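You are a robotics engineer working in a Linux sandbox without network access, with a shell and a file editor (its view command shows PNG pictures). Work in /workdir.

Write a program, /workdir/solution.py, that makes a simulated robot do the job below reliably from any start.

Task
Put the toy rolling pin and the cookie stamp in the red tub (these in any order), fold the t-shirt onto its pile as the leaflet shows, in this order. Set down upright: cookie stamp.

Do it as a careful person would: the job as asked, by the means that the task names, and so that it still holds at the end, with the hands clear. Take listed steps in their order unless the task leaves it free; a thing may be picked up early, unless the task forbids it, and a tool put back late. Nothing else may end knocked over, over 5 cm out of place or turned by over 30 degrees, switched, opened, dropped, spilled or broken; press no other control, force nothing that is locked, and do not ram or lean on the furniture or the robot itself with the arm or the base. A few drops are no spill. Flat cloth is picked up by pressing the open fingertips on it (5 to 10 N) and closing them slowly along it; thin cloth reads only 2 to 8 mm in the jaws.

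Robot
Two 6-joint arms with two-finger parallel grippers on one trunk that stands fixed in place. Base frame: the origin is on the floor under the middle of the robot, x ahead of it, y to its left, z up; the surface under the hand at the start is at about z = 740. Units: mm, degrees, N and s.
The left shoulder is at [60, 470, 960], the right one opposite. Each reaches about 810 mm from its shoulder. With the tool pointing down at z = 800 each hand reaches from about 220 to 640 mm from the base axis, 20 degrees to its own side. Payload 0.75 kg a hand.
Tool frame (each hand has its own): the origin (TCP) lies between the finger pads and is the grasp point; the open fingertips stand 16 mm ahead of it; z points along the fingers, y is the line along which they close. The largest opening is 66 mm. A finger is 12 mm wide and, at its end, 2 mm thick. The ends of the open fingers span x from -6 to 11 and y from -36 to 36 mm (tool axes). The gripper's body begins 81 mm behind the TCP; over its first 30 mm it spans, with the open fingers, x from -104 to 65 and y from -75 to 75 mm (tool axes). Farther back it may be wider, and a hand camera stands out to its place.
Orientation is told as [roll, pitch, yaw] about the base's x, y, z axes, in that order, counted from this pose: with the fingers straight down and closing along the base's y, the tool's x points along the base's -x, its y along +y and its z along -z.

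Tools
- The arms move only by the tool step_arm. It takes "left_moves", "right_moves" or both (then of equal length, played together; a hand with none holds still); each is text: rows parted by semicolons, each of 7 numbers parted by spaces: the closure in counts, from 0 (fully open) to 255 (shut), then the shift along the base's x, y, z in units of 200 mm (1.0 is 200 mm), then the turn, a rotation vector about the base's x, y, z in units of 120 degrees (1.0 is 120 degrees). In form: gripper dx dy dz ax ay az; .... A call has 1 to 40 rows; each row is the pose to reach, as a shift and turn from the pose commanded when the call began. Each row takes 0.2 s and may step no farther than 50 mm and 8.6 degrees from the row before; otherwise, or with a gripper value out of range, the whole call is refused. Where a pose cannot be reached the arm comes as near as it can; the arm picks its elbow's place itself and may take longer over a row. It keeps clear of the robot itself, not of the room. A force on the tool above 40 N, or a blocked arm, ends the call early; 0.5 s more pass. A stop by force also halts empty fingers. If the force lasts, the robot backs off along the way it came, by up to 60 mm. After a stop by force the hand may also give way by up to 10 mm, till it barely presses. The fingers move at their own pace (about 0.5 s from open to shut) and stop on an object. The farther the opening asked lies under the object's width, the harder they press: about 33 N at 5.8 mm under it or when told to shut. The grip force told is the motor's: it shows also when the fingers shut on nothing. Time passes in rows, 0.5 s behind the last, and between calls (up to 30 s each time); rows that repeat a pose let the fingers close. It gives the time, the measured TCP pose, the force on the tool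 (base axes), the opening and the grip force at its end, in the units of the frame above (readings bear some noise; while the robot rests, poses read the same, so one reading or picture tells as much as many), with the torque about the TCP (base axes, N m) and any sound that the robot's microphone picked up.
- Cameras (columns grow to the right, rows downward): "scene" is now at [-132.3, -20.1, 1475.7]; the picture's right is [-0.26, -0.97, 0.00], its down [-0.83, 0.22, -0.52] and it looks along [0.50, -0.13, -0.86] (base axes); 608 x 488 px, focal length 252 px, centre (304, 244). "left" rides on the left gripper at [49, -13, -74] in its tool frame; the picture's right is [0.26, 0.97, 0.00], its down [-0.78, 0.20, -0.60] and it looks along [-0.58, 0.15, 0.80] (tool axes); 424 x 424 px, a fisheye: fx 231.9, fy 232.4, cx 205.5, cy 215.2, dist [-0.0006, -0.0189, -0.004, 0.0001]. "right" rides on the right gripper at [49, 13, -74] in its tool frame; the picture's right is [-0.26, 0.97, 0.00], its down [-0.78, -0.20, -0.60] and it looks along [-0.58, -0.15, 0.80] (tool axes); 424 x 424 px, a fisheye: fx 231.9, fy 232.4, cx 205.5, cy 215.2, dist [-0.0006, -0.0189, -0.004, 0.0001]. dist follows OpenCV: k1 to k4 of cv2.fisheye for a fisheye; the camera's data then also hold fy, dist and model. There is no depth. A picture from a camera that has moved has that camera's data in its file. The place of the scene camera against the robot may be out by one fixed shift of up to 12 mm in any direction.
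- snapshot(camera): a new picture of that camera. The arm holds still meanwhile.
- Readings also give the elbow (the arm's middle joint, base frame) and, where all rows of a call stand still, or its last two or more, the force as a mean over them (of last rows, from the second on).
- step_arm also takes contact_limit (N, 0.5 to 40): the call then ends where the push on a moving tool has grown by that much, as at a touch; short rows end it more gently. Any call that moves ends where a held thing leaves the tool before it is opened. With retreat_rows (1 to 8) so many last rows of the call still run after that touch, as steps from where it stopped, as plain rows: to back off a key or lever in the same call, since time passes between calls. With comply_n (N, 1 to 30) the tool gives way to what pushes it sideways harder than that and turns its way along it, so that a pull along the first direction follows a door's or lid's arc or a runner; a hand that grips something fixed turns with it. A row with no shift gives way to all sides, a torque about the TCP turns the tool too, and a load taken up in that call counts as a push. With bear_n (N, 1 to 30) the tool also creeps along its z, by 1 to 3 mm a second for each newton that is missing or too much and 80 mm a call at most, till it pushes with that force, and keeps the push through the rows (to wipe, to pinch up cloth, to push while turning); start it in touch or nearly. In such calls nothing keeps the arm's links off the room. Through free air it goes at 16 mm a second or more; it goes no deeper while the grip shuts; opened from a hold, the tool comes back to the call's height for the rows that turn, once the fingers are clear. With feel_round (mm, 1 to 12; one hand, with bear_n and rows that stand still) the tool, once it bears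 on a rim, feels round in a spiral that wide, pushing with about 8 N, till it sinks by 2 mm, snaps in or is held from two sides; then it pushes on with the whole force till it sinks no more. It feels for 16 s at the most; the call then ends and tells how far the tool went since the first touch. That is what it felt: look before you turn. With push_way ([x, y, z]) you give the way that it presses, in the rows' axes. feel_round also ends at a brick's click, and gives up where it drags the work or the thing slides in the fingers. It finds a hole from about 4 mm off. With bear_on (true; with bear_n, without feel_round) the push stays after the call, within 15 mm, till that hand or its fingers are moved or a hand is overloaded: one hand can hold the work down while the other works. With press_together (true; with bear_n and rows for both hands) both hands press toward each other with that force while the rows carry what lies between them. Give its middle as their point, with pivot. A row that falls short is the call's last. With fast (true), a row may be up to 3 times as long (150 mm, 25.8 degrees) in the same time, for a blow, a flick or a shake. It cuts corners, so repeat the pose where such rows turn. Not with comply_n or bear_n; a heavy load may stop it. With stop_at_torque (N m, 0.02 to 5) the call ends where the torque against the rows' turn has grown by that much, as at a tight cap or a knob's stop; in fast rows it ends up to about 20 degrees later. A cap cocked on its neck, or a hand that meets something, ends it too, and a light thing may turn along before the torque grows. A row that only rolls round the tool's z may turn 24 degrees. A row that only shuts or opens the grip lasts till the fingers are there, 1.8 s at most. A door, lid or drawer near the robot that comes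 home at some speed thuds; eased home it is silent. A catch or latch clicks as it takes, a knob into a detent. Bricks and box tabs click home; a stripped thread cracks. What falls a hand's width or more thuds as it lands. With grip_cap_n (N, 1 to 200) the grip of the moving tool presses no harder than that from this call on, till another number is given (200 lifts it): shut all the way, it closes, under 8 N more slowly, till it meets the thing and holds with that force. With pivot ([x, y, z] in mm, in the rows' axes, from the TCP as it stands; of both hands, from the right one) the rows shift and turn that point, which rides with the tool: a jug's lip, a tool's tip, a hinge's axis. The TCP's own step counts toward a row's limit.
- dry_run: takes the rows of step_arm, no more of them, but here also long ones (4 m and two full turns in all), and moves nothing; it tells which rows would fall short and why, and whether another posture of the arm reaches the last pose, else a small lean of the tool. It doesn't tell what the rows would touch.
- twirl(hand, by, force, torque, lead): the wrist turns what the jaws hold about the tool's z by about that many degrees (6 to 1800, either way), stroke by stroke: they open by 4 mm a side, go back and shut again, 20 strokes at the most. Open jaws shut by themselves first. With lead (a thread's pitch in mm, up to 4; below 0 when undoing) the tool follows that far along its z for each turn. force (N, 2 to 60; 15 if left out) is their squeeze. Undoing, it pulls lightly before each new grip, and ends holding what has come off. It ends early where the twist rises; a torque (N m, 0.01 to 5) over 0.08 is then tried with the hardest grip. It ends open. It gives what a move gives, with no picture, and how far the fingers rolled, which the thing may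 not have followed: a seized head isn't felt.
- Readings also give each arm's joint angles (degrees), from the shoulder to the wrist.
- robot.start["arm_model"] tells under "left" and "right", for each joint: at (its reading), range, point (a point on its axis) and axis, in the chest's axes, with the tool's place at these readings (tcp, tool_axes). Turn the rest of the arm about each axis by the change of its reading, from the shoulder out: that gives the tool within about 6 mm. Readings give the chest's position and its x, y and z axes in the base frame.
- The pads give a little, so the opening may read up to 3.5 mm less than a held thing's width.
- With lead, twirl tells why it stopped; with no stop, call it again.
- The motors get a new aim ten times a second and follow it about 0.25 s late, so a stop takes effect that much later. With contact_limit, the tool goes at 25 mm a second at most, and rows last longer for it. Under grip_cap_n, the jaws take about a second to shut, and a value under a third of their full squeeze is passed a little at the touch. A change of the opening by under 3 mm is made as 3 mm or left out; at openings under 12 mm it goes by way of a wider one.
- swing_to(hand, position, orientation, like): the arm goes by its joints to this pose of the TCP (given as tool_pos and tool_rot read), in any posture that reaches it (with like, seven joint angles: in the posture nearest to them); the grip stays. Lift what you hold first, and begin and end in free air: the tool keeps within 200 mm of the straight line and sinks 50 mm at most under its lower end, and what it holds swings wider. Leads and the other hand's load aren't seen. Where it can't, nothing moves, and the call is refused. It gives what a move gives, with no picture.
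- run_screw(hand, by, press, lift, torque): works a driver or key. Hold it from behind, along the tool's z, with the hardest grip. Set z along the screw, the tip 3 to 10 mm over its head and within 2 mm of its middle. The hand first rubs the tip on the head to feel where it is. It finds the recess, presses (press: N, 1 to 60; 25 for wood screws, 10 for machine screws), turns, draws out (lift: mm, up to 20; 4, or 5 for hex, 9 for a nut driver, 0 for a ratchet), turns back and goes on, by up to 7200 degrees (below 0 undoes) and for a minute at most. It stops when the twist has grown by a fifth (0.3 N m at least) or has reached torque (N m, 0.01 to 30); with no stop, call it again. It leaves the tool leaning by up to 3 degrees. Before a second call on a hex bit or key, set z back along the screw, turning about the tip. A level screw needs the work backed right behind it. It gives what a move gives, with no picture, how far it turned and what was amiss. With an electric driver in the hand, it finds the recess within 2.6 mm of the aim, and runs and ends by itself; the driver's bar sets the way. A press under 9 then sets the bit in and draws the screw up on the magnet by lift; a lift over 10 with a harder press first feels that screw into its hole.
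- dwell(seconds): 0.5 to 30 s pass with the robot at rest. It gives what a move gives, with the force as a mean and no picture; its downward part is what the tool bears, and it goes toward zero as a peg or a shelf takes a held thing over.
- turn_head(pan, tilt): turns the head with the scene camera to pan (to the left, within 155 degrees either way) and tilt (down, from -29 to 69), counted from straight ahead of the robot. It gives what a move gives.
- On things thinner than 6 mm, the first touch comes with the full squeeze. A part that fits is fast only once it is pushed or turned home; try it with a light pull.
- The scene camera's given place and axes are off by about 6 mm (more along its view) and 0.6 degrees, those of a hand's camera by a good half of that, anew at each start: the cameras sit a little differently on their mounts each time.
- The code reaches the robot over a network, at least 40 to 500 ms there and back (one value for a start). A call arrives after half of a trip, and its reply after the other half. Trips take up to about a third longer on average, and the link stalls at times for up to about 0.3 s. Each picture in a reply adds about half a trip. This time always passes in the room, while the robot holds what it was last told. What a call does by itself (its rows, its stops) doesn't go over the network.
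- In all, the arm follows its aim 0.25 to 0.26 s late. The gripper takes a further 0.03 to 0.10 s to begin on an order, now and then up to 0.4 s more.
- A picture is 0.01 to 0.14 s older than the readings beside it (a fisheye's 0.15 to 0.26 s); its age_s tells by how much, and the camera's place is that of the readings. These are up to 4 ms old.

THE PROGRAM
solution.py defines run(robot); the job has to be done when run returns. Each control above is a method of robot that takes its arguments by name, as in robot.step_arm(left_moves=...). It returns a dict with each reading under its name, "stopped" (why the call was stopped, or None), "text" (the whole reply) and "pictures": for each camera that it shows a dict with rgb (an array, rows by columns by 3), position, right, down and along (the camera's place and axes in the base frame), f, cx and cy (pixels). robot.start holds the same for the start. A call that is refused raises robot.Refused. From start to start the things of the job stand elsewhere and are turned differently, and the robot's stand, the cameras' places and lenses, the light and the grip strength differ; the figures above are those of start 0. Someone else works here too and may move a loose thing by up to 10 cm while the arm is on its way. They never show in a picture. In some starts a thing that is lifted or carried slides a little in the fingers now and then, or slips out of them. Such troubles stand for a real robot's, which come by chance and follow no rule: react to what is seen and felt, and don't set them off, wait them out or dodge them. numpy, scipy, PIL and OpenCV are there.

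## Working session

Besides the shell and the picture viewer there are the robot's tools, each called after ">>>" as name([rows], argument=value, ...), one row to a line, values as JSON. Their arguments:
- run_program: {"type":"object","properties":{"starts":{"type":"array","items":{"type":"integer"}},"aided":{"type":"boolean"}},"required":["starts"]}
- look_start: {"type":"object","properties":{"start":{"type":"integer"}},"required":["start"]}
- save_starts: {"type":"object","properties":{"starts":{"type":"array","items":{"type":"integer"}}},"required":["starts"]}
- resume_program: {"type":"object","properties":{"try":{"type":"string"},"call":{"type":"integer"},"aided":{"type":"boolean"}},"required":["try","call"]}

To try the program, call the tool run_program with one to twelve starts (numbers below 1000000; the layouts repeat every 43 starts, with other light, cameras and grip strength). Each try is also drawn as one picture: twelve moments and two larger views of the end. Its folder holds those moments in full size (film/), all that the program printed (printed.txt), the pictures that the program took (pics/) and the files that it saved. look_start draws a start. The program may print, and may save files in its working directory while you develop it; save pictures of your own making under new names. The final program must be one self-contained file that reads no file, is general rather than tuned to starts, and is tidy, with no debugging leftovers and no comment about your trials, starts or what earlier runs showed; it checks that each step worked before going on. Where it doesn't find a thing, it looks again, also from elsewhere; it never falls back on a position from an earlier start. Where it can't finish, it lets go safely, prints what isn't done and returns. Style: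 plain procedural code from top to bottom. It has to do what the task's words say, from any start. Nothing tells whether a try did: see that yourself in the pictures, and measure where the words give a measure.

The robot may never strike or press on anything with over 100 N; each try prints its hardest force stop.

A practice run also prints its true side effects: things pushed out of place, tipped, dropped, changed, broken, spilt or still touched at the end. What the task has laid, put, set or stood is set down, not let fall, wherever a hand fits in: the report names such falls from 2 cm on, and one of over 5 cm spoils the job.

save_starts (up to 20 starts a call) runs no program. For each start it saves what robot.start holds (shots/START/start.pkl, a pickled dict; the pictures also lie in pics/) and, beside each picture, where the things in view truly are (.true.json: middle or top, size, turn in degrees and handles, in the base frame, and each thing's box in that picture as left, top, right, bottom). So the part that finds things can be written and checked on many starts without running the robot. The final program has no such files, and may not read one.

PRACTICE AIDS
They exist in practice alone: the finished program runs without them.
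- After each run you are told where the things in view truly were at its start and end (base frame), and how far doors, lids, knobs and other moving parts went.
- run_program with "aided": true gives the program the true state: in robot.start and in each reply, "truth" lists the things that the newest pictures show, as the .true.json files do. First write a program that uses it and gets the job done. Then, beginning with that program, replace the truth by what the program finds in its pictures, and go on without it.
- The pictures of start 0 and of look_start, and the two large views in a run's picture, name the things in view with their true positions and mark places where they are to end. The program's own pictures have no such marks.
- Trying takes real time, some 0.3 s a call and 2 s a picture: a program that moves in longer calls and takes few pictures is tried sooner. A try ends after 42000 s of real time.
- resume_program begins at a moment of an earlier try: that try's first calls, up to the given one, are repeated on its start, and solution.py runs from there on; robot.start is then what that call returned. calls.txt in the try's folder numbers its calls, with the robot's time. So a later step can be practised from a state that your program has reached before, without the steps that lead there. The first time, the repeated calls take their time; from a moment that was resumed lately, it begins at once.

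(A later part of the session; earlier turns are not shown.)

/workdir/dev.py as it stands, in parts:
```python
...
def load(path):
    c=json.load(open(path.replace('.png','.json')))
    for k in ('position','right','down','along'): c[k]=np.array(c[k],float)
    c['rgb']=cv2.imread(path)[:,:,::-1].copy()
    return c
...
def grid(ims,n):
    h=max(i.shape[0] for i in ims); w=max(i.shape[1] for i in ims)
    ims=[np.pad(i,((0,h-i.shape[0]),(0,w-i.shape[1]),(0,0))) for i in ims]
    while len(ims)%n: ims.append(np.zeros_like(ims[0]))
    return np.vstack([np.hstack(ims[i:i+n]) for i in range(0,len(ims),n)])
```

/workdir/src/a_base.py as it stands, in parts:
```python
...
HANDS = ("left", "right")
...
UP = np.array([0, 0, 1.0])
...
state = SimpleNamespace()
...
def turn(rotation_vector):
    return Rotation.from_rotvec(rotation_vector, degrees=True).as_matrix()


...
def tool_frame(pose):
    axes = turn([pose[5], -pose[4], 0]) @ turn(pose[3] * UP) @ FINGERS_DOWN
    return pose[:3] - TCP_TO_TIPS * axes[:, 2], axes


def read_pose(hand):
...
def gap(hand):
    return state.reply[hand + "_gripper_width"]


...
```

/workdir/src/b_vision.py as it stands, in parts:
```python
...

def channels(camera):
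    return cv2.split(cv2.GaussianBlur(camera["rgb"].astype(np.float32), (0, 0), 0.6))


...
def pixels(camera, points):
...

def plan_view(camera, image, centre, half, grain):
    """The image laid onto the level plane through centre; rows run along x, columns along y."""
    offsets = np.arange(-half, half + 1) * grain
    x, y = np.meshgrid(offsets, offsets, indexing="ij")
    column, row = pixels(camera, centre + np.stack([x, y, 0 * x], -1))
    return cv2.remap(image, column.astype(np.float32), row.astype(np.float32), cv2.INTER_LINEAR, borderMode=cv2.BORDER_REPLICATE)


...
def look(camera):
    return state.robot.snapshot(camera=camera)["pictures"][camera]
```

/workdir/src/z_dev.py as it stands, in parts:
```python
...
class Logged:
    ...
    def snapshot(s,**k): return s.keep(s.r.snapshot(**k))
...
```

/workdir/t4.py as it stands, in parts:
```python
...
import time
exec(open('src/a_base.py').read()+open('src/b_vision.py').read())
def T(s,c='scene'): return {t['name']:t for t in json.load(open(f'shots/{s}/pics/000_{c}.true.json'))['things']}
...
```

>>> run_program(starts=[1,4,13,16,21,24,11,22,26,29,8,19], aided=true)

```text
start 1: the program ran to its end; ended at 39 s after 27 calls; force stops 0; side effects: none; picture: runs/020_start1/film.png
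truly, at the start (base frame, mm): toy rolling pin middle [272.0, 189.0, 756.0], turned -98.0 degrees; kid tub top [455.0, 260.0, 744.0], turned -90.0 degrees; cookie stamp middle [387.0, 145.0, 771.0], turned -105.0 degrees; teal t-shirt middle [455.0, -90.0, 742.0], its own corners (two of the hem, then the upper outer ends) [[237.0, 43.0, 742.0], [264.0, -257.0, 743.0], [576.0, -310.0, 743.0], [536.0, 149.0, 743.0]], the middle of its top edge [634.0, -74.0, 742.0], 100% lying open; red tub middle [455.0, 260.0, 762.0], turned -90.0 degrees
truly, at the end (base frame, mm): toy rolling pin middle [481.0, 251.0, 760.0], turned 10.0 degrees; kid tub top [461.0, 259.0, 744.0], turned -90.0 degrees; cookie stamp middle [396.0, 276.0, 775.0], turned -92.0 degrees; teal t-shirt middle [455.0, -90.0, 742.0], its own corners (two of the hem, then the upper outer ends) [[237.0, 43.0, 742.0], [264.0, -257.0, 743.0], [576.0, -310.0, 743.0], [536.0, 149.0, 743.0]], the middle of its top edge [634.0, -74.0, 742.0], 100% lying open; jam tart middle [315.0, -665.0, 750.0], turned -90.0 degrees; chocolate brownie middle [405.0, -665.0, 751.0], turned -95.0 degrees; honey bun middle [315.0, -750.0, 752.0], turned -90.0 degrees; cake square middle [405.0, -750.0, 752.0], turned -86.0 degrees; folded yellow t-shirt middle [383.0, -456.0, 770.0], turned -81.0 degrees; folded pink t-shirt middle [388.0, -447.0, 750.0], turned -83.0 degrees; hexagon cake middle [295.0, 660.0, 758.0], turned -90.0 degrees; red tub middle [461.0, 259.0, 762.0], turned -90.0 degrees; white pastry box inner wall middle [390.0, -852.0, 741.0], turned to 0.0 degrees (shut 90.0, open 0.0); white pastry box wall top middle [390.0, -879.0, 741.0], turned to -0.0 degrees (shut 90.0, open 0.0); white pastry box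 right front ear middle [284.0, -906.0, 741.0], turned to -0.0 degrees (shut 90.0, open 0.0); birthday candle middle [424.0, 720.0, 775.0], turned -90.0 degrees
truly, parts that move: white pastry box inner wall turns from 90 (shut) to 0 (open) degrees: 0 at the start, 0 to 0 on the way, 0 at the end; white pastry box wall top turns from 90 (shut) to 0 (open) degrees: -0 at the start, -0 to -0 on the way, -0 at the end; white pastry box right front ear turns from 90 (shut) to 0 (open) degrees: -0 at the start, -0 to -0 on the way, -0 at the end; white pastry box front wall turns from 90 (shut) to 0 (open) degrees: -0 at the start, -0 to -0 on the way, -0 at the end

start 4: the program ran to its end; ended at 45 s after 27 calls; force stops 0; side effects: none; picture: runs/020_start4/film.png
truly, at the start (base frame, mm): toy rolling pin middle [311.0, 80.0, 756.0], turned -94.0 degrees; kid tub top [505.0, 110.0, 744.0], turned -90.0 degrees; cookie stamp middle [308.0, -57.0, 771.0], turned -105.0 degrees; teal t-shirt middle [505.0, -240.0, 742.0], its own corners (two of the hem, then the upper outer ends) [[287.0, -107.0, 742.0], [314.0, -407.0, 743.0], [626.0, -460.0, 743.0], [586.0, -1.0, 743.0]], the middle of its top edge [684.0, -224.0, 742.0], 100% lying open; red tub middle [505.0, 110.0, 762.0], turned -90.0 degrees; folded yellow t-shirt middle [398.0, -610.0, 770.0], turned -95.0 degrees; folded pink t-shirt middle [403.0, -606.0, 750.0], turned -98.0 degrees
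truly, at the end (base frame, mm): toy rolling pin middle [546.0, 101.0, 773.0], turned 11.0 degrees; kid tub top [507.0, 109.0, 744.0], turned -90.0 degrees; cookie stamp middle [441.0, 120.0, 775.0], turned -78.0 degrees; teal t-shirt middle [505.0, -240.0, 742.0], its own corners (two of the hem, then the upper outer ends) [[287.0, -107.0, 742.0], [314.0, -407.0, 743.0], [626.0, -460.0, 743.0], [586.0, -1.0, 743.0]], the middle of its top edge [684.0, -224.0, 742.0], 100% lying open; folded yellow t-shirt middle [398.0, -610.0, 770.0], turned -95.0 degrees; hexagon cake middle [345.0, 510.0, 758.0], turned -90.0 degrees; folded pink t-shirt middle [403.0, -606.0, 750.0], turned -98.0 degrees; birthday candle middle [474.0, 570.0, 775.0], turned -90.0 degrees; jam tart middle [365.0, -815.0, 750.0], turned -90.0 degrees; birthday candle middle [474.0, 620.0, 775.0], turned -90.0 degrees; low wooden block middle [450.0, 620.0, 753.0], turned -90.0 degrees; chocolate brownie middle [455.0, -815.0, 751.0], turned -95.0 degrees; honey bun middle [365.0, -900.0, 752.0], turned -90.0 degrees; t-shirt leaflet middle [649.0, -698.0, 873.0], turned -91.0 degrees; cake square middle [455.0, -900.0, 752.0], turned -86.0 degrees

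start 13: the program ran to its end; ended at 40 s after 27 calls; force stops 0; side effects: none; picture: runs/020_start13/film.png
truly, at the start (base frame, mm): toy rolling pin middle [327.0, 151.0, 756.0], turned 67.0 degrees; kid tub top [505.0, 110.0, 744.0], turned -90.0 degrees; cookie stamp middle [442.0, -51.0, 771.0], turned -58.0 degrees; teal t-shirt middle [505.0, -239.0, 742.0], its own corners (two of the hem, then the upper outer ends) [[287.0, -107.0, 742.0], [314.0, -407.0, 743.0], [626.0, -460.0, 743.0], [586.0, -1.0, 743.0]], the middle of its top edge [684.0, -224.0, 742.0], 100% lying open; red tub middle [505.0, 110.0, 762.0], turned -90.0 degrees; folded yellow t-shirt middle [399.0, -598.0, 770.0], turned -88.0 degrees; folded pink t-shirt middle [405.0, -593.0, 750.0], turned -91.0 degrees
truly, at the end (base frame, mm): toy rolling pin middle [547.0, 101.0, 773.0], turned -172.0 degrees; kid tub top [508.0, 109.0, 744.0], turned -90.0 degrees; cookie stamp middle [491.0, 137.0, 764.0], turned -89.0 degrees; teal t-shirt middle [505.0, -239.0, 742.0], its own corners (two of the hem, then the upper outer ends) [[287.0, -107.0, 742.0], [314.0, -407.0, 743.0], [626.0, -460.0, 743.0], [586.0, -1.0, 743.0]], the middle of its top edge [684.0, -224.0, 742.0], 100% lying open; folded yellow t-shirt middle [399.0, -598.0, 770.0], turned -88.0 degrees; hexagon cake middle [345.0, 510.0, 758.0], turned -90.0 degrees; folded pink t-shirt middle [405.0, -593.0, 750.0], turned -91.0 degrees; hexagon cake middle [345.0, 600.0, 758.0], turned -90.0 degrees; birthday candle middle [474.0, 570.0, 775.0], turned -90.0 degrees; jam tart middle [365.0, -815.0, 750.0], turned -90.0 degrees; birthday candle middle [474.0, 620.0, 775.0], turned -90.0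 degrees; low wooden block middle [450.0, 620.0, 753.0], turned -90.0 degrees; chocolate brownie middle [455.0, -815.0, 751.0], turned -95.0 degrees; honey bun middle [365.0, -900.0, 752.0], turned -90.0 degrees; cake square middle [455.0, -900.0, 752.0], turned -86.0 degrees; t-shirt leaflet middle [683.0, -751.0, 873.0], turned -82.0 degrees

start 16: the program ran to its end; ended at 41 s after 27 calls; force stops 0; side effects: none; picture: runs/020_start16/film.png
truly, at the start (base frame, mm): toy rolling pin middle [282.0, 118.0, 756.0], turned -81.0 degrees; kid tub top [455.0, 160.0, 744.0], turned -90.0 degrees; cookie stamp middle [383.0, 33.0, 771.0], turned -99.0 degrees; teal t-shirt middle [455.0, -190.0, 742.0], its own corners (two of the hem, then the upper outer ends) [[237.0, -57.0, 742.0], [264.0, -357.0, 743.0], [576.0, -410.0, 743.0], [536.0, 49.0, 743.0]], the middle of its top edge [634.0, -174.0, 742.0], 100% lying open; red tub middle [455.0, 160.0, 762.0], turned -90.0 degrees
truly, at the end (base frame, mm): toy rolling pin middle [477.0, 139.0, 760.0], turned 7.0 degrees; kid tub top [460.0, 151.0, 744.0], turned -90.0 degrees; cookie stamp middle [390.0, 165.0, 775.0], turned -88.0 degrees; teal t-shirt middle [455.0, -190.0, 742.0], its own corners (two of the hem, then the upper outer ends) [[237.0, -57.0, 742.0], [264.0, -357.0, 743.0], [576.0, -410.0, 743.0], [536.0, 49.0, 743.0]], the middle of its top edge [634.0, -174.0, 742.0], 100% lying open; folded yellow t-shirt middle [383.0, -550.0, 770.0], turned -118.0 degrees; hexagon cake middle [295.0, 560.0, 758.0], turned -90.0 degrees; folded pink t-shirt middle [385.0, -547.0, 750.0], turned -120.0 degrees; jam tart middle [315.0, -765.0, 750.0], turned -90.0 degrees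; chocolate brownie middle [405.0, -765.0, 751.0], turned -95.0 degrees; birthday candle middle [424.0, 620.0, 775.0], turned -90.0 degrees; hexagon cake middle [295.0, 650.0, 758.0], turned -90.0 degrees; honey bun middle [315.0, -850.0, 752.0], turned -90.0 degrees; birthday candle middle [424.0, 670.0, 775.0], turned -90.0 degrees; low wooden block middle [400.0, 670.0, 753.0], turned -90.0 degrees; cake square middle [405.0, -850.0, 752.0], turned -86.0 degrees; t-shirt leaflet middle [647.0, -669.0, 873.0], turned -84.0 degrees
truly, parts that move: white pastry box inner wall turns from 90 (shut) to 0 (open) degrees: 0 at the start, 0 to 0 on the way, 0 at the end; white pastry box wall top turns from 90 (shut) to 0 (open) degrees: -0 at the start, -0 to -0 on the way, -0 at the end

start 21: the program ran to its end; ended at 45 s after 29 calls; force stops 0; side effects: none; picture: runs/020_start21/film.png
truly, at the start (base frame, mm): toy rolling pin middle [382.0, 135.0, 756.0], turned -76.0 degrees; kid tub top [555.0, 110.0, 744.0], turned -90.0 degrees; cookie stamp middle [438.0, 4.0, 771.0], turned -82.0 degrees; teal t-shirt middle [555.0, -239.0, 742.0], its own corners (two of the hem, then the upper outer ends) [[337.0, -107.0, 742.0], [364.0, -407.0, 743.0], [676.0, -460.0, 743.0], [636.0, -1.0, 743.0]], the middle of its top edge [734.0, -224.0, 742.0], 100% lying open; red tub middle [555.0, 110.0, 762.0], turned -90.0 degrees
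truly, at the end (base frame, mm): toy rolling pin middle [625.0, 101.0, 760.0], turned 9.0 degrees; kid tub top [605.0, 109.0, 744.0], turned -92.0 degrees; cookie stamp middle [541.0, 130.0, 775.0], turned -70.0 degrees; teal t-shirt middle [555.0, -239.0, 742.0], its own corners (two of the hem, then the upper outer ends) [[337.0, -107.0, 742.0], [364.0, -407.0, 743.0], [676.0, -460.0, 743.0], [636.0, -1.0, 743.0]], the middle of its top edge [734.0, -224.0, 742.0], 100% lying open; hexagon cake middle [395.0, 510.0, 758.0], turned -90.0 degrees; folded yellow t-shirt middle [495.0, -591.0, 770.0], turned -112.0 degrees; hexagon cake middle [395.0, 600.0, 758.0], turned -90.0 degrees; folded pink t-shirt middle [498.0, -588.0, 750.0], turned -115.0 degrees; jam tart middle [415.0, -815.0, 750.0], turned -90.0 degrees; chocolate brownie middle [505.0, -815.0, 751.0], turned -95.0 degrees; low wooden block middle [500.0, 620.0, 753.0], turned -90.0 degrees; honey bun middle [415.0, -900.0, 752.0], turned -90.0 degrees; cake square middle [505.0, -900.0, 752.0], turned -86.0 degrees

start 24: the program ran to its end; ended at 40 s after 27 calls; force stops 0; side effects: none; picture: runs/020_start24/film.png
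truly, at the start (base frame, mm): toy rolling pin middle [324.0, 165.0, 756.0], turned -95.0 degrees; kid tub top [505.0, 160.0, 744.0], turned -90.0 degrees; cookie stamp middle [403.0, 23.0, 771.0], turned -72.0 degrees; teal t-shirt middle [505.0, -190.0, 742.0], its own corners (two of the hem, then the upper outer ends) [[287.0, -57.0, 742.0], [314.0, -357.0, 743.0], [626.0, -410.0, 743.0], [586.0, 49.0, 743.0]], the middle of its top edge [684.0, -174.0, 742.0], 100% lying open; red tub middle [505.0, 160.0, 762.0], turned -90.0 degrees
truly, at the end (base frame, mm): toy rolling pin middle [546.0, 154.0, 760.0], turned 10.0 degrees; kid tub top [528.0, 155.0, 744.0], turned -92.0 degrees; cookie stamp middle [462.0, 176.0, 775.0], turned -59.0 degrees; teal t-shirt middle [505.0, -190.0, 742.0], its own corners (two of the hem, then the upper outer ends) [[287.0, -57.0, 742.0], [314.0, -357.0, 743.0], [626.0, -410.0, 743.0], [586.0, 49.0, 743.0]], the middle of its top edge [684.0, -174.0, 742.0], 100% lying open; folded yellow t-shirt middle [398.0, -544.0, 770.0], turned -92.0 degrees; hexagon cake middle [345.0, 560.0, 758.0], turned -90.0 degrees; folded pink t-shirt middle [403.0, -539.0, 750.0], turned -95.0 degrees; jam tart middle [365.0, -765.0, 750.0], turned -90.0 degrees; chocolate brownie middle [455.0, -765.0, 751.0], turned -95.0 degrees; hexagon cake middle [345.0, 650.0, 758.0], turned -90.0 degrees; birthday candle middle [474.0, 620.0, 775.0], turned -90.0 degrees; honey bun middle [365.0, -850.0, 752.0], turned -90.0 degrees; birthday candle middle [474.0, 670.0, 775.0], turned -90.0 degrees; cake square middle [455.0, -850.0, 752.0], turned -86.0 degrees; low wooden block middle [450.0, 670.0, 753.0], turned -90.0 degrees; t-shirt leaflet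 middle [676.0, -688.0, 873.0], turned -92.0 degrees
truly, parts that move: white pastry box inner wall turns from 90 (shut) to 0 (open) degrees: 0 at the start, 0 to 0 on the way, 0 at the end

start 11: the program ran to its end; ended at 38 s after 27 calls; force stops 0; side effects: none; picture: runs/020_start11/film.png
truly, at the start (base frame, mm): toy rolling pin middle [354.0, 167.0, 756.0], turned -96.0 degrees; kid tub top [555.0, 160.0, 744.0], turned -90.0 degrees; cookie stamp middle [430.0, 37.0, 771.0], turned -104.0 degrees; teal t-shirt middle [555.0, -189.0, 742.0], its own corners (two of the hem, then the upper outer ends) [[337.0, -57.0, 742.0], [364.0, -357.0, 743.0], [676.0, -410.0, 743.0], [635.0, 49.0, 743.0]], the middle of its top edge [734.0, -174.0, 742.0], 100% lying open; red tub middle [555.0, 160.0, 762.0], turned -90.0 degrees
truly, at the end (base frame, mm): toy rolling pin middle [578.0, 150.0, 760.0], turned 8.0 degrees; kid tub top [558.0, 159.0, 744.0], turned -91.0 degrees; cookie stamp middle [494.0, 185.0, 775.0], turned -91.0 degrees; teal t-shirt middle [555.0, -189.0, 742.0], its own corners (two of the hem, then the upper outer ends) [[337.0, -57.0, 742.0], [364.0, -357.0, 743.0], [676.0, -410.0, 743.0], [635.0, 49.0, 743.0]], the middle of its top edge [734.0, -174.0, 742.0], 100% lying open; folded yellow t-shirt middle [454.0, -583.0, 770.0], turned -85.0 degrees; hexagon cake middle [395.0, 560.0, 758.0], turned -90.0 degrees; folded pink t-shirt middle [460.0, -576.0, 750.0], turned -88.0 degrees; jam tart middle [415.0, -765.0, 750.0], turned -90.0 degrees; hexagon cake middle [395.0, 650.0, 758.0], turned -90.0 degrees; chocolate brownie middle [505.0, -765.0, 751.0], turned -95.0 degrees; honey bun middle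 [415.0, -850.0, 752.0], turned -90.0 degrees; birthday candle middle [524.0, 620.0, 775.0], turned -90.0 degrees; low wooden block middle [500.0, 670.0, 753.0], turned -90.0 degrees; birthday candle middle [524.0, 670.0, 775.0], turned -90.0 degrees; cake square middle [505.0, -850.0, 752.0], turned -86.0 degrees; t-shirt leaflet middle [705.0, -652.0, 873.0], turned -90.0 degrees

start 22: the program ran to its end; ended at 38 s after 27 calls; force stops 1, the hardest at 40 N; side effects: none; picture: runs/020_start22/film.png
truly, at the start (base frame, mm): toy rolling pin middle [304.0, 53.0, 756.0], turned -83.0 degrees; kid tub top [505.0, 110.0, 744.0], turned -90.0 degrees; cookie stamp middle [483.0, 0.0, 771.0], turned -78.0 degrees; teal t-shirt middle [505.0, -239.0, 742.0], its own corners (two of the hem, then the upper outer ends) [[287.0, -107.0, 742.0], [314.0, -407.0, 743.0], [626.0, -460.0, 743.0], [586.0, -1.0, 743.0]], the middle of its top edge [684.0, -224.0, 742.0], 100% lying open; red tub middle [505.0, 110.0, 762.0], turned -90.0 degrees
truly, at the end (base frame, mm): toy rolling pin middle [524.0, 88.0, 760.0], turned 10.0 degrees; kid tub top [506.0, 100.0, 744.0], turned -90.0 degrees; cookie stamp middle [437.0, 114.0, 775.0], turned -75.0 degrees; teal t-shirt middle [505.0, -239.0, 742.0], its own corners (two of the hem, then the upper outer ends) [[287.0, -107.0, 742.0], [314.0, -407.0, 743.0], [626.0, -460.0, 743.0], [586.0, -1.0, 743.0]], the middle of its top edge [684.0, -224.0, 742.0], 100% lying open; folded yellow t-shirt middle [407.0, -634.0, 770.0], turned -101.0 degrees; hexagon cake middle [345.0, 510.0, 758.0], turned -90.0 degrees; folded pink t-shirt middle [411.0, -631.0, 750.0], turned -103.0 degrees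; hexagon cake middle [345.0, 600.0, 758.0], turned -90.0 degrees; birthday candle middle [474.0, 570.0, 775.0], turned -90.0 degrees; jam tart middle [365.0, -815.0, 750.0], turned -90.0 degrees; birthday candle middle [474.0, 620.0, 775.0], turned -90.0 degrees; low wooden block middle [450.0, 620.0, 753.0], turned -90.0 degrees; chocolate brownie middle [455.0, -815.0, 751.0], turned -95.0 degrees; honey bun middle [365.0, -900.0, 752.0], turned -90.0 degrees; cake square middle [455.0, -900.0, 752.0], turned -86.0 degrees; t-shirt leaflet middle [681.0, -711.0, 873.0], turned -81.0 degrees

start 26: the program ran to its end; ended at 42 s after 27 calls; force stops 0; side effects: none; picture: runs/020_start26/film.png
truly, at the start (base frame, mm): toy rolling pin middle [313.0, 90.0, 756.0], turned -92.0 degrees; kid tub top [505.0, 210.0, 744.0], turned -90.0 degrees; cookie stamp middle [445.0, 102.0, 771.0], turned -78.0 degrees; teal t-shirt middle [505.0, -140.0, 742.0], its own corners (two of the hem, then the upper outer ends) [[287.0, -7.0, 742.0], [314.0, -307.0, 743.0], [626.0, -360.0, 743.0], [586.0, 99.0, 743.0]], the middle of its top edge [684.0, -124.0, 742.0], 100% lying open; red tub middle [505.0, 210.0, 762.0], turned -90.0 degrees
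truly, at the end (base frame, mm): toy rolling pin middle [521.0, 201.0, 760.0], turned 11.0 degrees; kid tub top [505.0, 210.0, 744.0], turned -90.0 degrees; cookie stamp middle [441.0, 228.0, 775.0], turned -67.0 degrees; teal t-shirt middle [505.0, -140.0, 742.0], its own corners (two of the hem, then the upper outer ends) [[287.0, -7.0, 742.0], [314.0, -307.0, 743.0], [626.0, -360.0, 743.0], [586.0, 99.0, 743.0]], the middle of its top edge [684.0, -124.0, 742.0], 100% lying open; jam tart middle [365.0, -715.0, 750.0], turned -90.0 degrees; hexagon cake middle [345.0, 610.0, 758.0], turned -90.0 degrees; folded yellow t-shirt middle [403.0, -456.0, 770.0], turned -99.0 degrees; chocolate brownie middle [455.0, -715.0, 751.0], turned -95.0 degrees; honey bun middle [365.0, -800.0, 752.0], turned -90.0 degrees; folded pink t-shirt middle [408.0, -452.0, 750.0], turned -102.0 degrees; cake square middle [455.0, -800.0, 752.0], turned -86.0 degrees; hexagon cake middle [345.0, 700.0, 758.0], turned -90.0 degrees; birthday candle middle [474.0, 670.0, 775.0], turned -90.0 degrees; t-shirt leaflet middle [648.0, -613.0, 873.0], turned -91.0 degrees; red tub middle [505.0, 210.0, 762.0], turned -90.0 degrees; birthday candle middle [474.0, 720.0, 775.0], turned -90.0 degrees
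truly, parts that move: white pastry box inner wall turns from 90 (shut) to 0 (open) degrees: 0 at the start, 0 to 0 on the way, 0 at the end; white pastry box right front ear turns from 90 (shut) to 0 (open) degrees: -0 at the start, -0 to -0 on the way, -0 at the end; white pastry box wall top turns from 90 (shut) to 0 (open) degrees: -0 at the start, -0 to -0 on the way, -0 at the end; white pastry box front wall turns from 90 (shut) to 0 (open) degrees: -0 at the start, -0 to -0 on the way, -0 at the end

start 29: the program ran to its end; ended at 40 s after 27 calls; force stops 0; side effects: none; picture: runs/020_start29/film.png
truly, at the start (base frame, mm): toy rolling pin middle [347.0, 122.0, 756.0], turned -91.0 degrees; kid tub top [555.0, 160.0, 744.0], turned -90.0 degrees; cookie stamp middle [417.0, -14.0, 771.0], turned -85.0 degrees; teal t-shirt middle [555.0, -190.0, 742.0], its own corners (two of the hem, then the upper outer ends) [[337.0, -57.0, 742.0], [364.0, -357.0, 743.0], [676.0, -410.0, 743.0], [636.0, 49.0, 743.0]], the middle of its top edge [734.0, -174.0, 742.0], 100% lying open; red tub middle [555.0, 160.0, 762.0], turned -90.0 degrees; folded yellow t-shirt middle [502.0, -573.0, 770.0], turned -109.0 degrees
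truly, at the end (base frame, mm): toy rolling pin middle [590.0, 149.0, 773.0], turned 9.0 degrees; kid tub top [557.0, 159.0, 744.0], turned -90.0 degrees; cookie stamp middle [496.0, 178.0, 775.0], turned -65.0 degrees; teal t-shirt middle [555.0, -190.0, 742.0], its own corners (two of the hem, then the upper outer ends) [[337.0, -57.0, 742.0], [364.0, -357.0, 743.0], [676.0, -410.0, 743.0], [636.0, 49.0, 743.0]], the middle of its top edge [734.0, -174.0, 742.0], 100% lying open; hexagon cake middle [395.0, 560.0, 758.0], turned -90.0 degrees; folded yellow t-shirt middle [502.0, -573.0, 770.0], turned -109.0 degrees; jam tart middle [415.0, -765.0, 750.0], turned -90.0 degrees; folded pink t-shirt middle [506.0, -570.0, 750.0], turned -111.0 degrees; chocolate brownie middle [505.0, -765.0, 751.0], turned -95.0 degrees; honey bun middle [415.0, -850.0, 752.0], turned -90.0 degrees; birthday candle middle [524.0, 620.0, 775.0], turned -90.0 degrees; low wooden block middle [500.0, 670.0, 753.0], turned -90.0 degrees; birthday candle middle [524.0, 670.0, 775.0], turned -90.0 degrees; cake square middle [505.0, -850.0, 752.0], turned -86.0 degrees

start 8: the program ran to its end; ended at 40 s after 27 calls; force stops 0; side effects: none; picture: runs/020_start8/film.png
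truly, at the start (base frame, mm): toy rolling pin middle [320.0, 84.0, 756.0], turned -79.0 degrees; kid tub top [505.0, 210.0, 744.0], turned -90.0 degrees; cookie stamp middle [463.0, 95.0, 771.0], turned -94.0 degrees; teal t-shirt middle [505.0, -140.0, 742.0], its own corners (two of the hem, then the upper outer ends) [[287.0, -7.0, 742.0], [314.0, -307.0, 743.0], [626.0, -360.0, 743.0], [586.0, 99.0, 743.0]], the middle of its top edge [684.0, -124.0, 742.0], 100% lying open; red tub middle [505.0, 210.0, 762.0], turned -90.0 degrees
truly, at the end (base frame, mm): toy rolling pin middle [508.0, 192.0, 760.0], turned 7.0 degrees; kid tub top [506.0, 203.0, 744.0], turned -90.0 degrees; cookie stamp middle [433.0, 215.0, 775.0], turned -84.0 degrees; teal t-shirt middle [505.0, -140.0, 742.0], its own corners (two of the hem, then the upper outer ends) [[287.0, -7.0, 742.0], [314.0, -307.0, 743.0], [626.0, -360.0, 743.0], [586.0, 99.0, 743.0]], the middle of its top edge [684.0, -124.0, 742.0], 100% lying open; jam tart middle [365.0, -715.0, 750.0], turned -90.0 degrees; folded yellow t-shirt middle [461.0, -554.0, 770.0], turned -100.0 degrees; hexagon cake middle [345.0, 610.0, 758.0], turned -90.0 degrees; chocolate brownie middle [455.0, -715.0, 751.0], turned -95.0 degrees; folded pink t-shirt middle [465.0, -550.0, 750.0], turned -103.0 degrees; honey bun middle [365.0, -800.0, 752.0], turned -90.0 degrees; cake square middle [455.0, -800.0, 752.0], turned -86.0 degrees; hexagon cake middle [345.0, 700.0, 758.0], turned -90.0 degrees; birthday candle middle [474.0, 670.0, 775.0], turned -90.0 degrees; birthday candle middle [474.0, 720.0, 775.0], turned -90.0 degrees; low wooden block middle [450.0, 720.0, 753.0], turned -90.0 degrees; red tub middle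 [506.0, 203.0, 762.0], turned -90.0 degrees
truly, parts that move: white pastry box inner wall turns from 90 (shut) to 0 (open) degrees: 0 at the start, 0 to 0 on the way, 0 at the end; white pastry box right front ear turns from 90 (shut) to 0 (open) degrees: -0 at the start, -0 to -0 on the way, -0 at the end; white pastry box wall top turns from 90 (shut) to 0 (open) degrees: -0 at the start, -0 to -0 on the way, -0 at the end; white pastry box front wall turns from 90 (shut) to 0 (open) degrees: -0 at the start, -0 to -0 on the way, -0 at the end

start 19: the program ran to its end; ended at 44 s after 27 calls; force stops 0; side effects: none; picture: runs/020_start19/film.png
truly, at the start (base frame, mm): toy rolling pin middle [284.0, 159.0, 756.0], turned -68.0 degrees; kid tub top [455.0, 160.0, 744.0], turned -90.0 degrees; cookie stamp middle [306.0, -7.0, 771.0], turned -73.0 degrees; teal t-shirt middle [455.0, -190.0, 742.0], its own corners (two of the hem, then the upper outer ends) [[237.0, -57.0, 742.0], [264.0, -357.0, 743.0], [576.0, -410.0, 743.0], [536.0, 49.0, 743.0]], the middle of its top edge [634.0, -174.0, 742.0], 100% lying open; red tub middle [455.0, 160.0, 762.0], turned -90.0 degrees
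truly, at the end (base frame, mm): toy rolling pin middle [489.0, 159.0, 760.0], turned 7.0 degrees; kid tub top [478.0, 167.0, 744.0], turned -92.0 degrees; cookie stamp middle [411.0, 183.0, 775.0], turned -52.0 degrees; teal t-shirt middle [455.0, -190.0, 742.0], its own corners (two of the hem, then the upper outer ends) [[237.0, -57.0, 742.0], [264.0, -357.0, 743.0], [576.0, -410.0, 743.0], [536.0, 49.0, 743.0]], the middle of its top edge [634.0, -174.0, 742.0], 100% lying open; folded yellow t-shirt middle [384.0, -552.0, 770.0], turned -67.0 degrees; hexagon cake middle [295.0, 560.0, 758.0], turned -90.0 degrees; folded pink t-shirt middle [386.0, -541.0, 750.0], turned -69.0 degrees; jam tart middle [315.0, -765.0, 750.0], turned -90.0 degrees; chocolate brownie middle [405.0, -765.0, 751.0], turned -95.0 degrees; birthday candle middle [424.0, 620.0, 775.0], turned -90.0 degrees; hexagon cake middle [295.0, 650.0, 758.0], turned -90.0 degrees; honey bun middle [315.0, -850.0, 752.0], turned -90.0 degrees; cake square middle [405.0, -850.0, 752.0], turned -86.0 degrees; birthday candle middle [424.0, 670.0, 775.0], turned -90.0 degrees; low wooden block middle [400.0, 670.0, 753.0], turned -90.0 degrees; t-shirt leaflet middle [668.0, -669.0, 873.0], turned -89.0 degrees
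truly, parts that move: white pastry box inner wall turns from 90 (shut) to 0 (open) degrees: 0 at the start, 0 to 0 on the way, 0 at the end; white pastry box wall top turns from 90 (shut) to 0 (open) degrees: -0 at the start, -0 to -0 on the way, -0 at the end
```

```bash
cd /workdir; for s in 21 13; do cut -c1-135 runs/020_start$s/log.txt | tail -n +4 | grep -v park; done; grep -h '!' runs/020_*/log.txt | cut -c1-200; python3 - <<'E'
from dev import *
cv2.imwrite('v/a.png',np.vstack([cv2.imread(f'runs/020_start{s}/matches.png') for s in (21,13,19)]))
E
```

```text
  M1 #2 search<find_tub [574,103,785] -1 d [74,-47] fit 0.85
  M2 #3 search<find_toy [455,-4,771] 0 d [-59,-47] fit 0.82
#4 7 [6] pick<put_in_tub l [455,-4,820,-50,8,-10] e [0,3,-2] F [3,-4,2] w 56.9 q [50,53,0,49,0,66,0] 
  M3 #5 pick<put_in_tub [440,4,771] 0 d [-15,8] fit 0.81
#6 9 [8] pick<put_in_tub l [440,4,772,-50,8,-10] e [-1,0,0] F [3,-2,2] w 56.9 q [51,53,0,59,-1,56,1] 
#7 11 [9] pick<put_in_tub l [440,4,772,-50,8,-10] e [-2,-1,-1] F [-3,2,4] w 28.3 q [51,53,0,59,-1,56,1] 
#8 13 [12] set_in_tub<put_in_tub l [508,119,829,-38,10,-8] e [1,0,-1] F [9,-8,-2] w 29.0 q [38,41,0,69,-1,57,0] 
  M4 #9 set_in_tub<put_in_tub [556,108,785] -4 d [-19,5] fit 0.59
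  M5 #9 set_in_tub<put_in_tub [507,119,828] -1 d [-1,0] fit 0.64
#10 15 [14] set_in_tub<put_in_tub l [490,128,786,-38,10,-8] e [-1,0,0] F [2,-2,1] w 29.0 q [39,41,0,79,-1,48,1] 
#11 16 [16] set_in_tub<put_in_tub l [490,128,774,-38,10,-8] e [0,-1,4] F [-2,1,7] w 29.0 q [39,42,0,79,-1,46,1] 
#12 19 [18] set_in_tub<put_in_tub l [490,128,865,-38,10,-8] e [0,0,2] F [-2,0,-4] w 38.0 q [39,34,0,75,-1,58,1] 
  M6 #13 set_in_tub<put_in_tub [494,132,775] -4 d [4,4] fit 0.76
  M7 #15 search<find_tub [574,103,785] -1 d [74,-47] fit 0.85
  M8 #16 search<find_toy [399,129,756] -77 d [-115,86] fit 0.84
#17 26 [24] pick<put_in_tub l [399,129,794,-77,3,-13] e [-5,5,-2] F [0,0,2] w 58.0 q [42,30,0,99,11,42,-43] 
  M9 #18 pick<put_in_tub [378,151,756] -80 d [-22,22] fit 0.72
#19 28 [26] pick<put_in_tub l [378,151,794,-80,2,-13] e [4,2,3] F [2,-1,3] w 58.0 q [41,26,0,104,12,40,-48] 
  M10 #20 pick<put_in_tub [376,150,756] -83 d [-2,-2] fit 0.75
#21 30 [28] pick<put_in_tub l [376,150,746,-83,2,-13] e [0,1,-1] F [2,-2,2] w 58.0 q [42,33,0,105,14,33,-53] 
#22 32 [29] pick<put_in_tub l [376,150,746,-83,2,-13] e [-1,0,-3] F [1,1,3] w 30.4 q [42,33,0,105,15,33,-53] 
#23 36 [33] set_in_tub<put_in_tub l [588,92,803,8,19,-2] e [-3,-2,2] F [2,-2,2] w 30.4 q [39,62,0,35,-10,68,49] 
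  M11 #24 set_in_tub<put_in_tub [610,104,785] -4 d [35,2] fit 0.45
  M12 #24 set_in_tub<put_in_tub [605,91,813] 8 d [16,-1] fit 0.78
#25 38 [36] set_in_tub<put_in_tub l [607,92,760,5,22,-5] e [0,2,-3] F [2,-2,1] w 30.4 q [38,67,0,36,-11,58,47] 
#26 39 [37] set_in_tub<put_in_tub l [607,92,748,5,22,-5] e [1,1,4] F [-7,5,7] w 30.4 q [38,68,0,34,-12,58,47] 
#27 42 [39] set_in_tub<put_in_tub l [607,92,865,5,24,-6] e [3,0,1] F [-1,1,-3] w 41.6 q [38,59,0,31,-10,69,45] 
  M13 #28 set_in_tub<put_in_tub [632,102,760] 5 d [9,9] fit 0.87
  M1 #2 search<find_tub [499,111,785] -1 d [-1,-39] fit 0.79
  M2 #3 search<find_toy [439,-46,771] 0 d [0,-97] fit 0.77
#4 6 [5] pick<put_in_tub l [439,-46,820,-54,8,-11] e [-3,6,-6] F [-8,11,0] w 57.0 q [54,59,0,38,0,70,0] 
  M3 #5 pick<put_in_tub [436,-44,771] 0 d [-3,2] fit 0.82
#6 8 [6] pick<put_in_tub l [436,-44,772,-54,8,-10] e [2,1,2] F [0,1,1] w 57.0 q [54,65,0,34,0,69,0] 
#7 9 [8] pick<put_in_tub l [436,-44,772,-54,8,-10] e [3,0,1] F [-3,6,4] w 27.6 q [54,64,0,37,-1,67,0] 
#8 12 [10] set_in_tub<put_in_tub l [433,127,829,-43,10,-9] e [-1,-2,-1] F [6,-6,-3] w 27.6 q [43,30,0,90,-1,47,1] 
  M4 #9 set_in_tub<put_in_tub [498,124,785] 0 d [-2,14] fit 0.55
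  M5 #9 set_in_tub<put_in_tub [432,125,828] -1 d [-1,-2] fit 0.69
#10 13 [12] set_in_tub<put_in_tub l [431,140,786,-43,10,-9] e [2,4,-1] F [0,-1,2] w 27.6 q [41,33,0,95,0,40,-1] 
#11 14 [13] set_in_tub<put_in_tub l [431,140,774,-43,10,-9] e [1,1,2] F [-1,1,6] w 27.6 q [42,34,0,95,0,38,0] 
#12 18 [16] set_in_tub<put_in_tub l [431,140,865,-43,10,-9] e [2,-3,5] F [0,1,-3] w 38.4 q [42,25,0,91,-1,52,0] 
  M6 #13 set_in_tub<put_in_tub [432,136,775] 0 d [1,-3] fit 0.78
  M7 #15 search<find_tub [498,112,785] -1 d [-2,-38] fit 0.81
  M8 #16 search<find_toy [326,152,756] 68 d [-112,99] fit 0.77
#17 25 [22] pick<put_in_tub l [326,152,794,-112,-5,-12] e [-4,5,3] F [2,-1,3] w 58.7 q [44,23,0,111,17,43,-81] 
  M9 #18 pick<put_in_tub [330,154,756] 68 d [4,3] fit 0.79
#19 26 [24] pick<put_in_tub l [330,154,746,-112,-5,-12] e [-3,2,-2] F [-2,4,13] w 59.3 q [43,31,0,110,20,36,-85] 
#20 28 [25] pick<put_in_tub l [330,154,746,-112,-5,-12] e [-1,1,-2] F [-7,7,10] w 29.4 q [43,31,0,110,20,37,-84] 
#21 32 [30] set_in_tub<put_in_tub l [512,102,803,8,13,2] e [4,-2,-5] F [-8,7,0] w 29.4 q [43,51,0,57,-11,64,54] 
  M10 #22 set_in_tub<put_in_tub [519,114,785] -1 d [21,2] fit 0.41
  M11 #22 set_in_tub<put_in_tub [501,101,813] 8 d [-11,-2] fit 0.57
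#23 34 [32] set_in_tub<put_in_tub l [544,105,760,8,13,2] e [-2,2,1] F [1,0,3] w 29.2 q [40,59,0,50,-11,64,52] 
#24 35 [34] set_in_tub<put_in_tub l [544,105,748,8,13,2] e [1,0,7] F [-10,8,10] w 28.1 q [40,60,0,48,-11,64,52] 
#25 37 [36] set_in_tub<put_in_tub l [544,105,865,8,13,2] e [3,1,4] F [0,0,-3] w 42.1 q [40,53,0,40,-10,79,50] 
  M12 #26 set_in_tub<put_in_tub [552,107,760] 8 d [20,4] fit 0.79
#20 26 [24] pick<put_in_tub l [301,52,746,-85,1,-13] e [-5,-1,0] F [1,-3,0] w 33.6 q [58,36,0,98,10,36,-36] !! stopped in row 2 (left hand): the force on the tool passed its limit at 40 N (the reading
```

View /workdir/v/a.png

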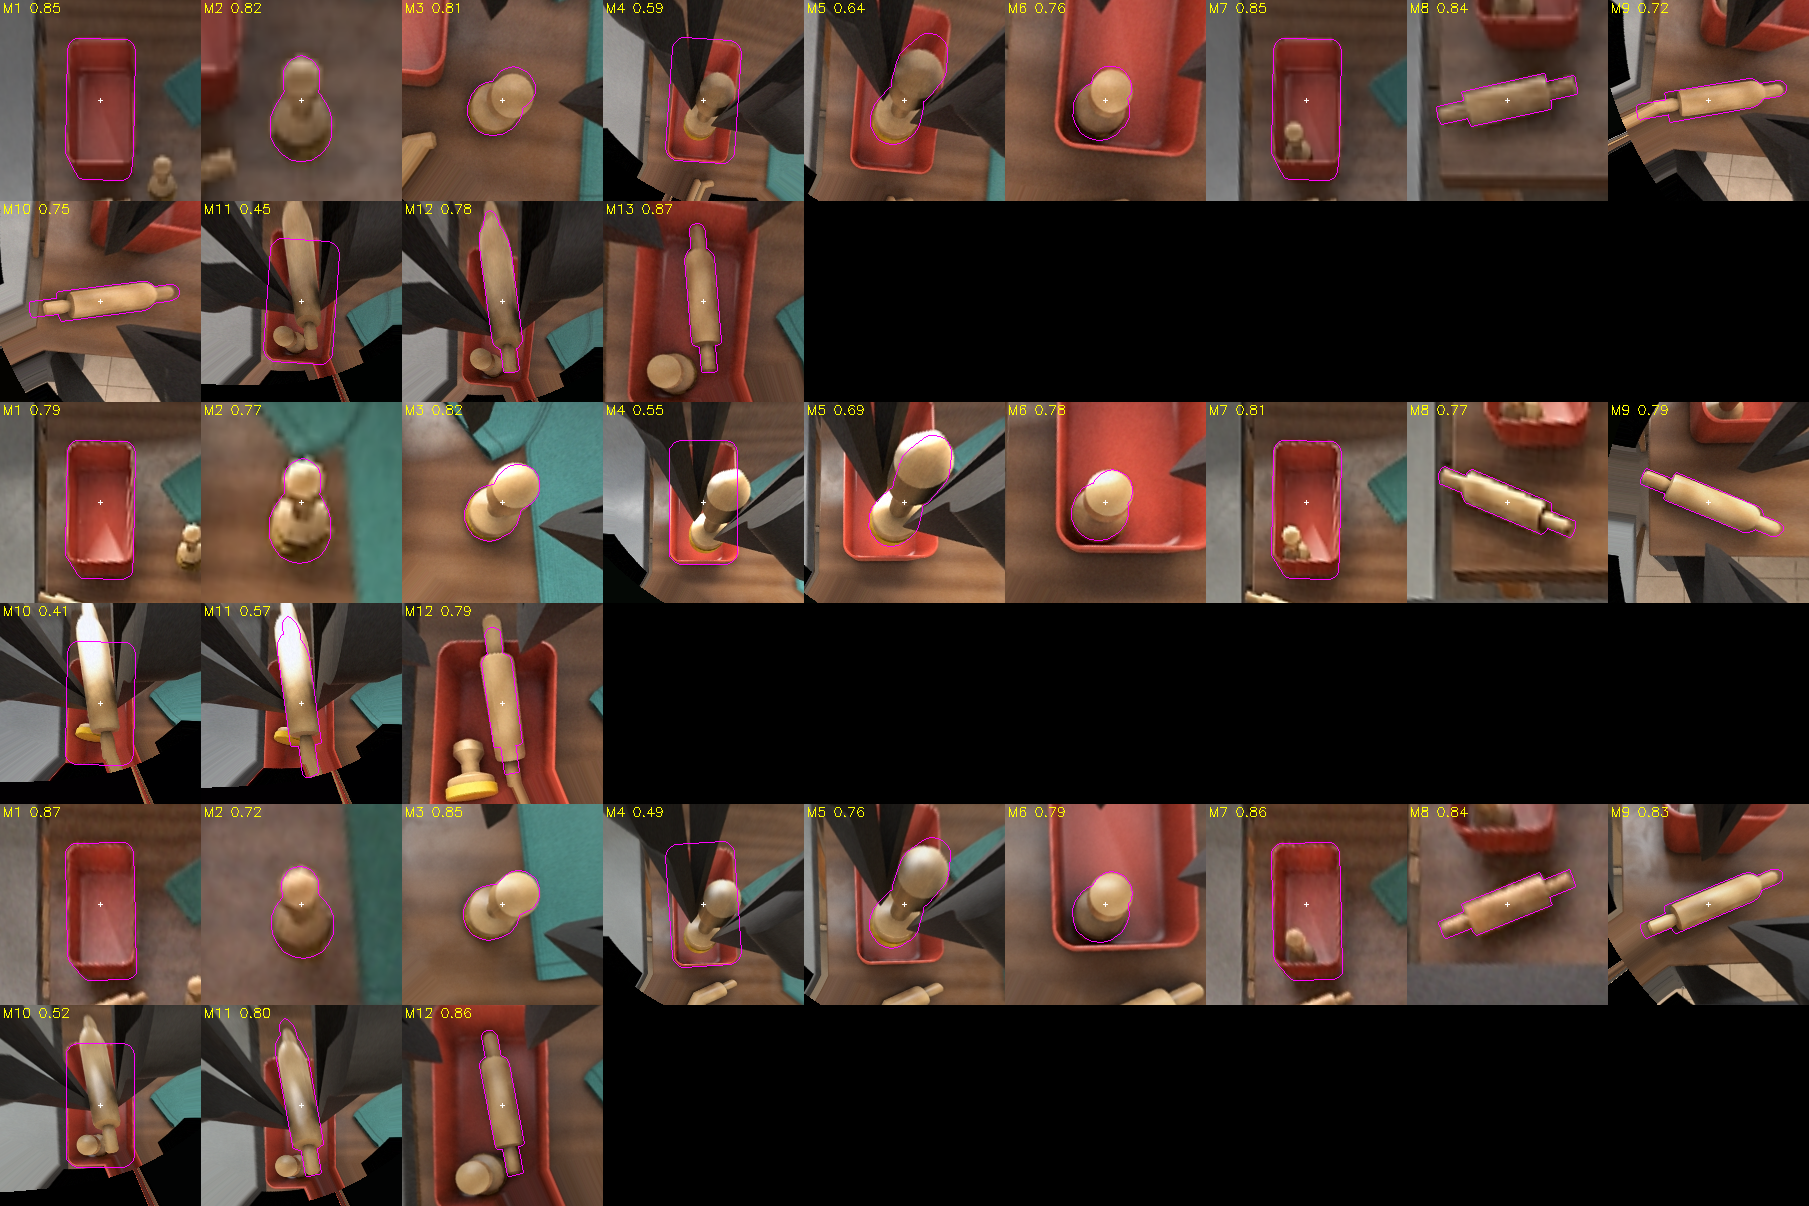

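```bash
cd /workdir; grep -h '!!' runs/020_start22/log.txt | cut -c130-500; python3 - <<'E'
import re
s=open('src/b_vision.py').read()
a=s.index('def plan_view'); 
s=s[:a]+'''def look(name):
    """A new picture; its "clear" mask leaves out the hand's own fingers and the lens's dark rim."""
    camera = dict(state.robot.snapshot(camera=name)["pictures"][name])
    hidden = np.zeros(camera["rgb"].shape[:2], np.uint8)
    if name in HANDS:
        tcp, axes = tool_frame(read_pose(name))
        for side in -1, 1:
            sections = [[(x, side * (gap(name) / 2 + y), z) for x in (back, front) for y in (-4, thick)]
                        for z, back, front, thick in FINGER]
            for section, following in zip(sections, sections[1:]):
                corners = np.stack(pixels(camera, tcp + np.array(section + following) @ axes.T), 1)
                cv2.fillConvexPoly(hidden, cv2.convexHull(corners.astype(np.int32)), 1)
        hidden |= cv2.dilate((cv2.blur(camera["rgb"].max(2), (5, 5)) < 14).astype(np.uint8), np.ones((15, 15)))
    camera["clear"] = np.pad(1.0 - hidden[3:-3, 3:-3], 3).astype(np.float32)
    return camera


def plan_view(camera, image, centre, half, grain):
    """The image laid onto the level plane through centre; rows run along x, columns along y."""
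    offsets = np.arange(-half, half + 1) * grain
    x, y = np.meshgrid(offsets, offsets, indexing="ij")
    column, row = pixels(camera, centre + np.stack([x, y, 0 * x], -1))
    return cv2.remap(image, column.astype(np.float32), row.astype(np.float32), cv2.INTER_LINEAR)


def silhouette(camera, shape, place, yaw, half, grain):
    """The shape as this camera sees it, in the plan view through its place."""
    eye, mask = np.asarray(camera["position"]), np.zeros((2 * half + 1, 2 * half + 1), np.uint8)
    for part in shape:
        points = place + part @ turn(yaw * UP).T
        points = eye + (points - eye) * (place[2] - eye[2]) / (points[:, 2:] - eye[2])
        corners = np.round(8 * ((points - place)[:, 1::-1] / grain + half)).astype(np.int32)
        cv2.fillPoly(mask, [cv2.convexHull(corners) if np.ptp(part[:, 2]) > 1 else corners], 1, shift=3)
    return mask.astype(np.float32)


def match(camera, image, shape, place, yaw, shift, twist, radius, blur=4):
    """Find the shape's outline among the image's edges, within shift and twist of a guess.

    Only what is in clear view within radius of the shape's origin counts. Gives the place, the
    yaw and how well the image agrees there, from -1 to 1.
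    """
    coarse = np.clip(radius / 40, 2, 6)
    for grain, yaw_step in ((coarse, 2 * np.degrees(coarse / radius)), (coarse / 2.5, 0.4 * np.degrees(coarse / radius))):
        half, room = int(radius / grain), int(np.ceil(shift / grain))
        view = plan_view(camera, image, place, half + room, grain)
        clear = cv2.erode(plan_view(camera, camera["clear"], place, half + room, grain), np.ones((3, 3))) > 0.99
        edges = np.dstack(np.gradient(view)) * clear[..., None]
        disc = np.hypot(*np.mgrid[-half:half + 1, -half:half + 1]) <= half
        closeness = 1 - 0.08 * (np.hypot(*np.mgrid[-room:room + 1, -room:room + 1]) * grain / max(shift, 30)) ** 2
        turns, best = int(twist / yaw_step + 0.5), -np.inf
        for angle in yaw + yaw_step * np.arange(-turns, turns + 1):
            soft = cv2.GaussianBlur(silhouette(camera, shape, place, angle, half, grain), (0, 0), max(blur / grain, 1))
            score = cv2.matchTemplate(edges, np.dstack(np.gradient(soft)) * disc[..., None], cv2.TM_CCORR) * closeness
            if score.max() > best:
                best, found = score.max(), (np.unravel_index(score.argmax(), score.shape), angle, soft)
        (row, column), yaw, soft = found
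        place = place + grain * np.array([row - room, column - room, 0])
        shift, twist = 3 * grain, min(twist, yaw_step)
    window = np.s_[row:row + 2 * half + 1, column:column + 2 * half + 1]
    band = (np.abs(soft - 0.5) < 0.49) & disc
    seen, wanted = view[window][band & clear[window]], soft[band & clear[window]]
    fit = np.corrcoef(seen, wanted)[0, 1] if seen.size > 0.2 * band.sum() and seen.std() > 1e-4 else 0
    return SimpleNamespace(place=place, yaw=yaw, fit=fit)


'''
s=s.replace('''

def channels(''','''# Cross-sections of a finger in the tool's frame, a little too large: z, least x, most x, thickness.
FINGER = ((21, -10, 14, 6), (0, -16, 20, 16), (-20, -22, 27, 28), (-40, -28, 34, 44), (-55, -34, 38, 56), (-70, -40, 40, 60))


def channels(''',1)
open('src/b_vision.py','w').write(s)
E
cat > t6.py <<'E'
from dev import load,glob,json,grid,pickle
exec(open('src/a_base.py').read()+open('src/b_vision.py').read())
ims=[]
for s,h in((0,'left'),(5,'left'),(13,'right'),(22,'right'),(9,'left'),(16,'right')):
    st=pickle.load(open(f'shots/{s}/start.pkl','rb')); state.reply=st; state.robot=SimpleNamespace(snapshot=lambda camera: st)
    c=look(h); im=c['rgb'][...,::-1].copy(); cv2.drawContours(im,cv2.findContours(c['clear'].astype(np.uint8),cv2.RETR_LIST,1)[0],-1,(255,0,255),1); ims.append(im[::-1,::-1])
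cv2.imwrite('v/a.png',grid(ims,3))
E
python3 t6.py
```

```text
left hand): the force on the tool passed its limit at 40 N (the readings are from after the stop); the commanded pose is now the measured one
```

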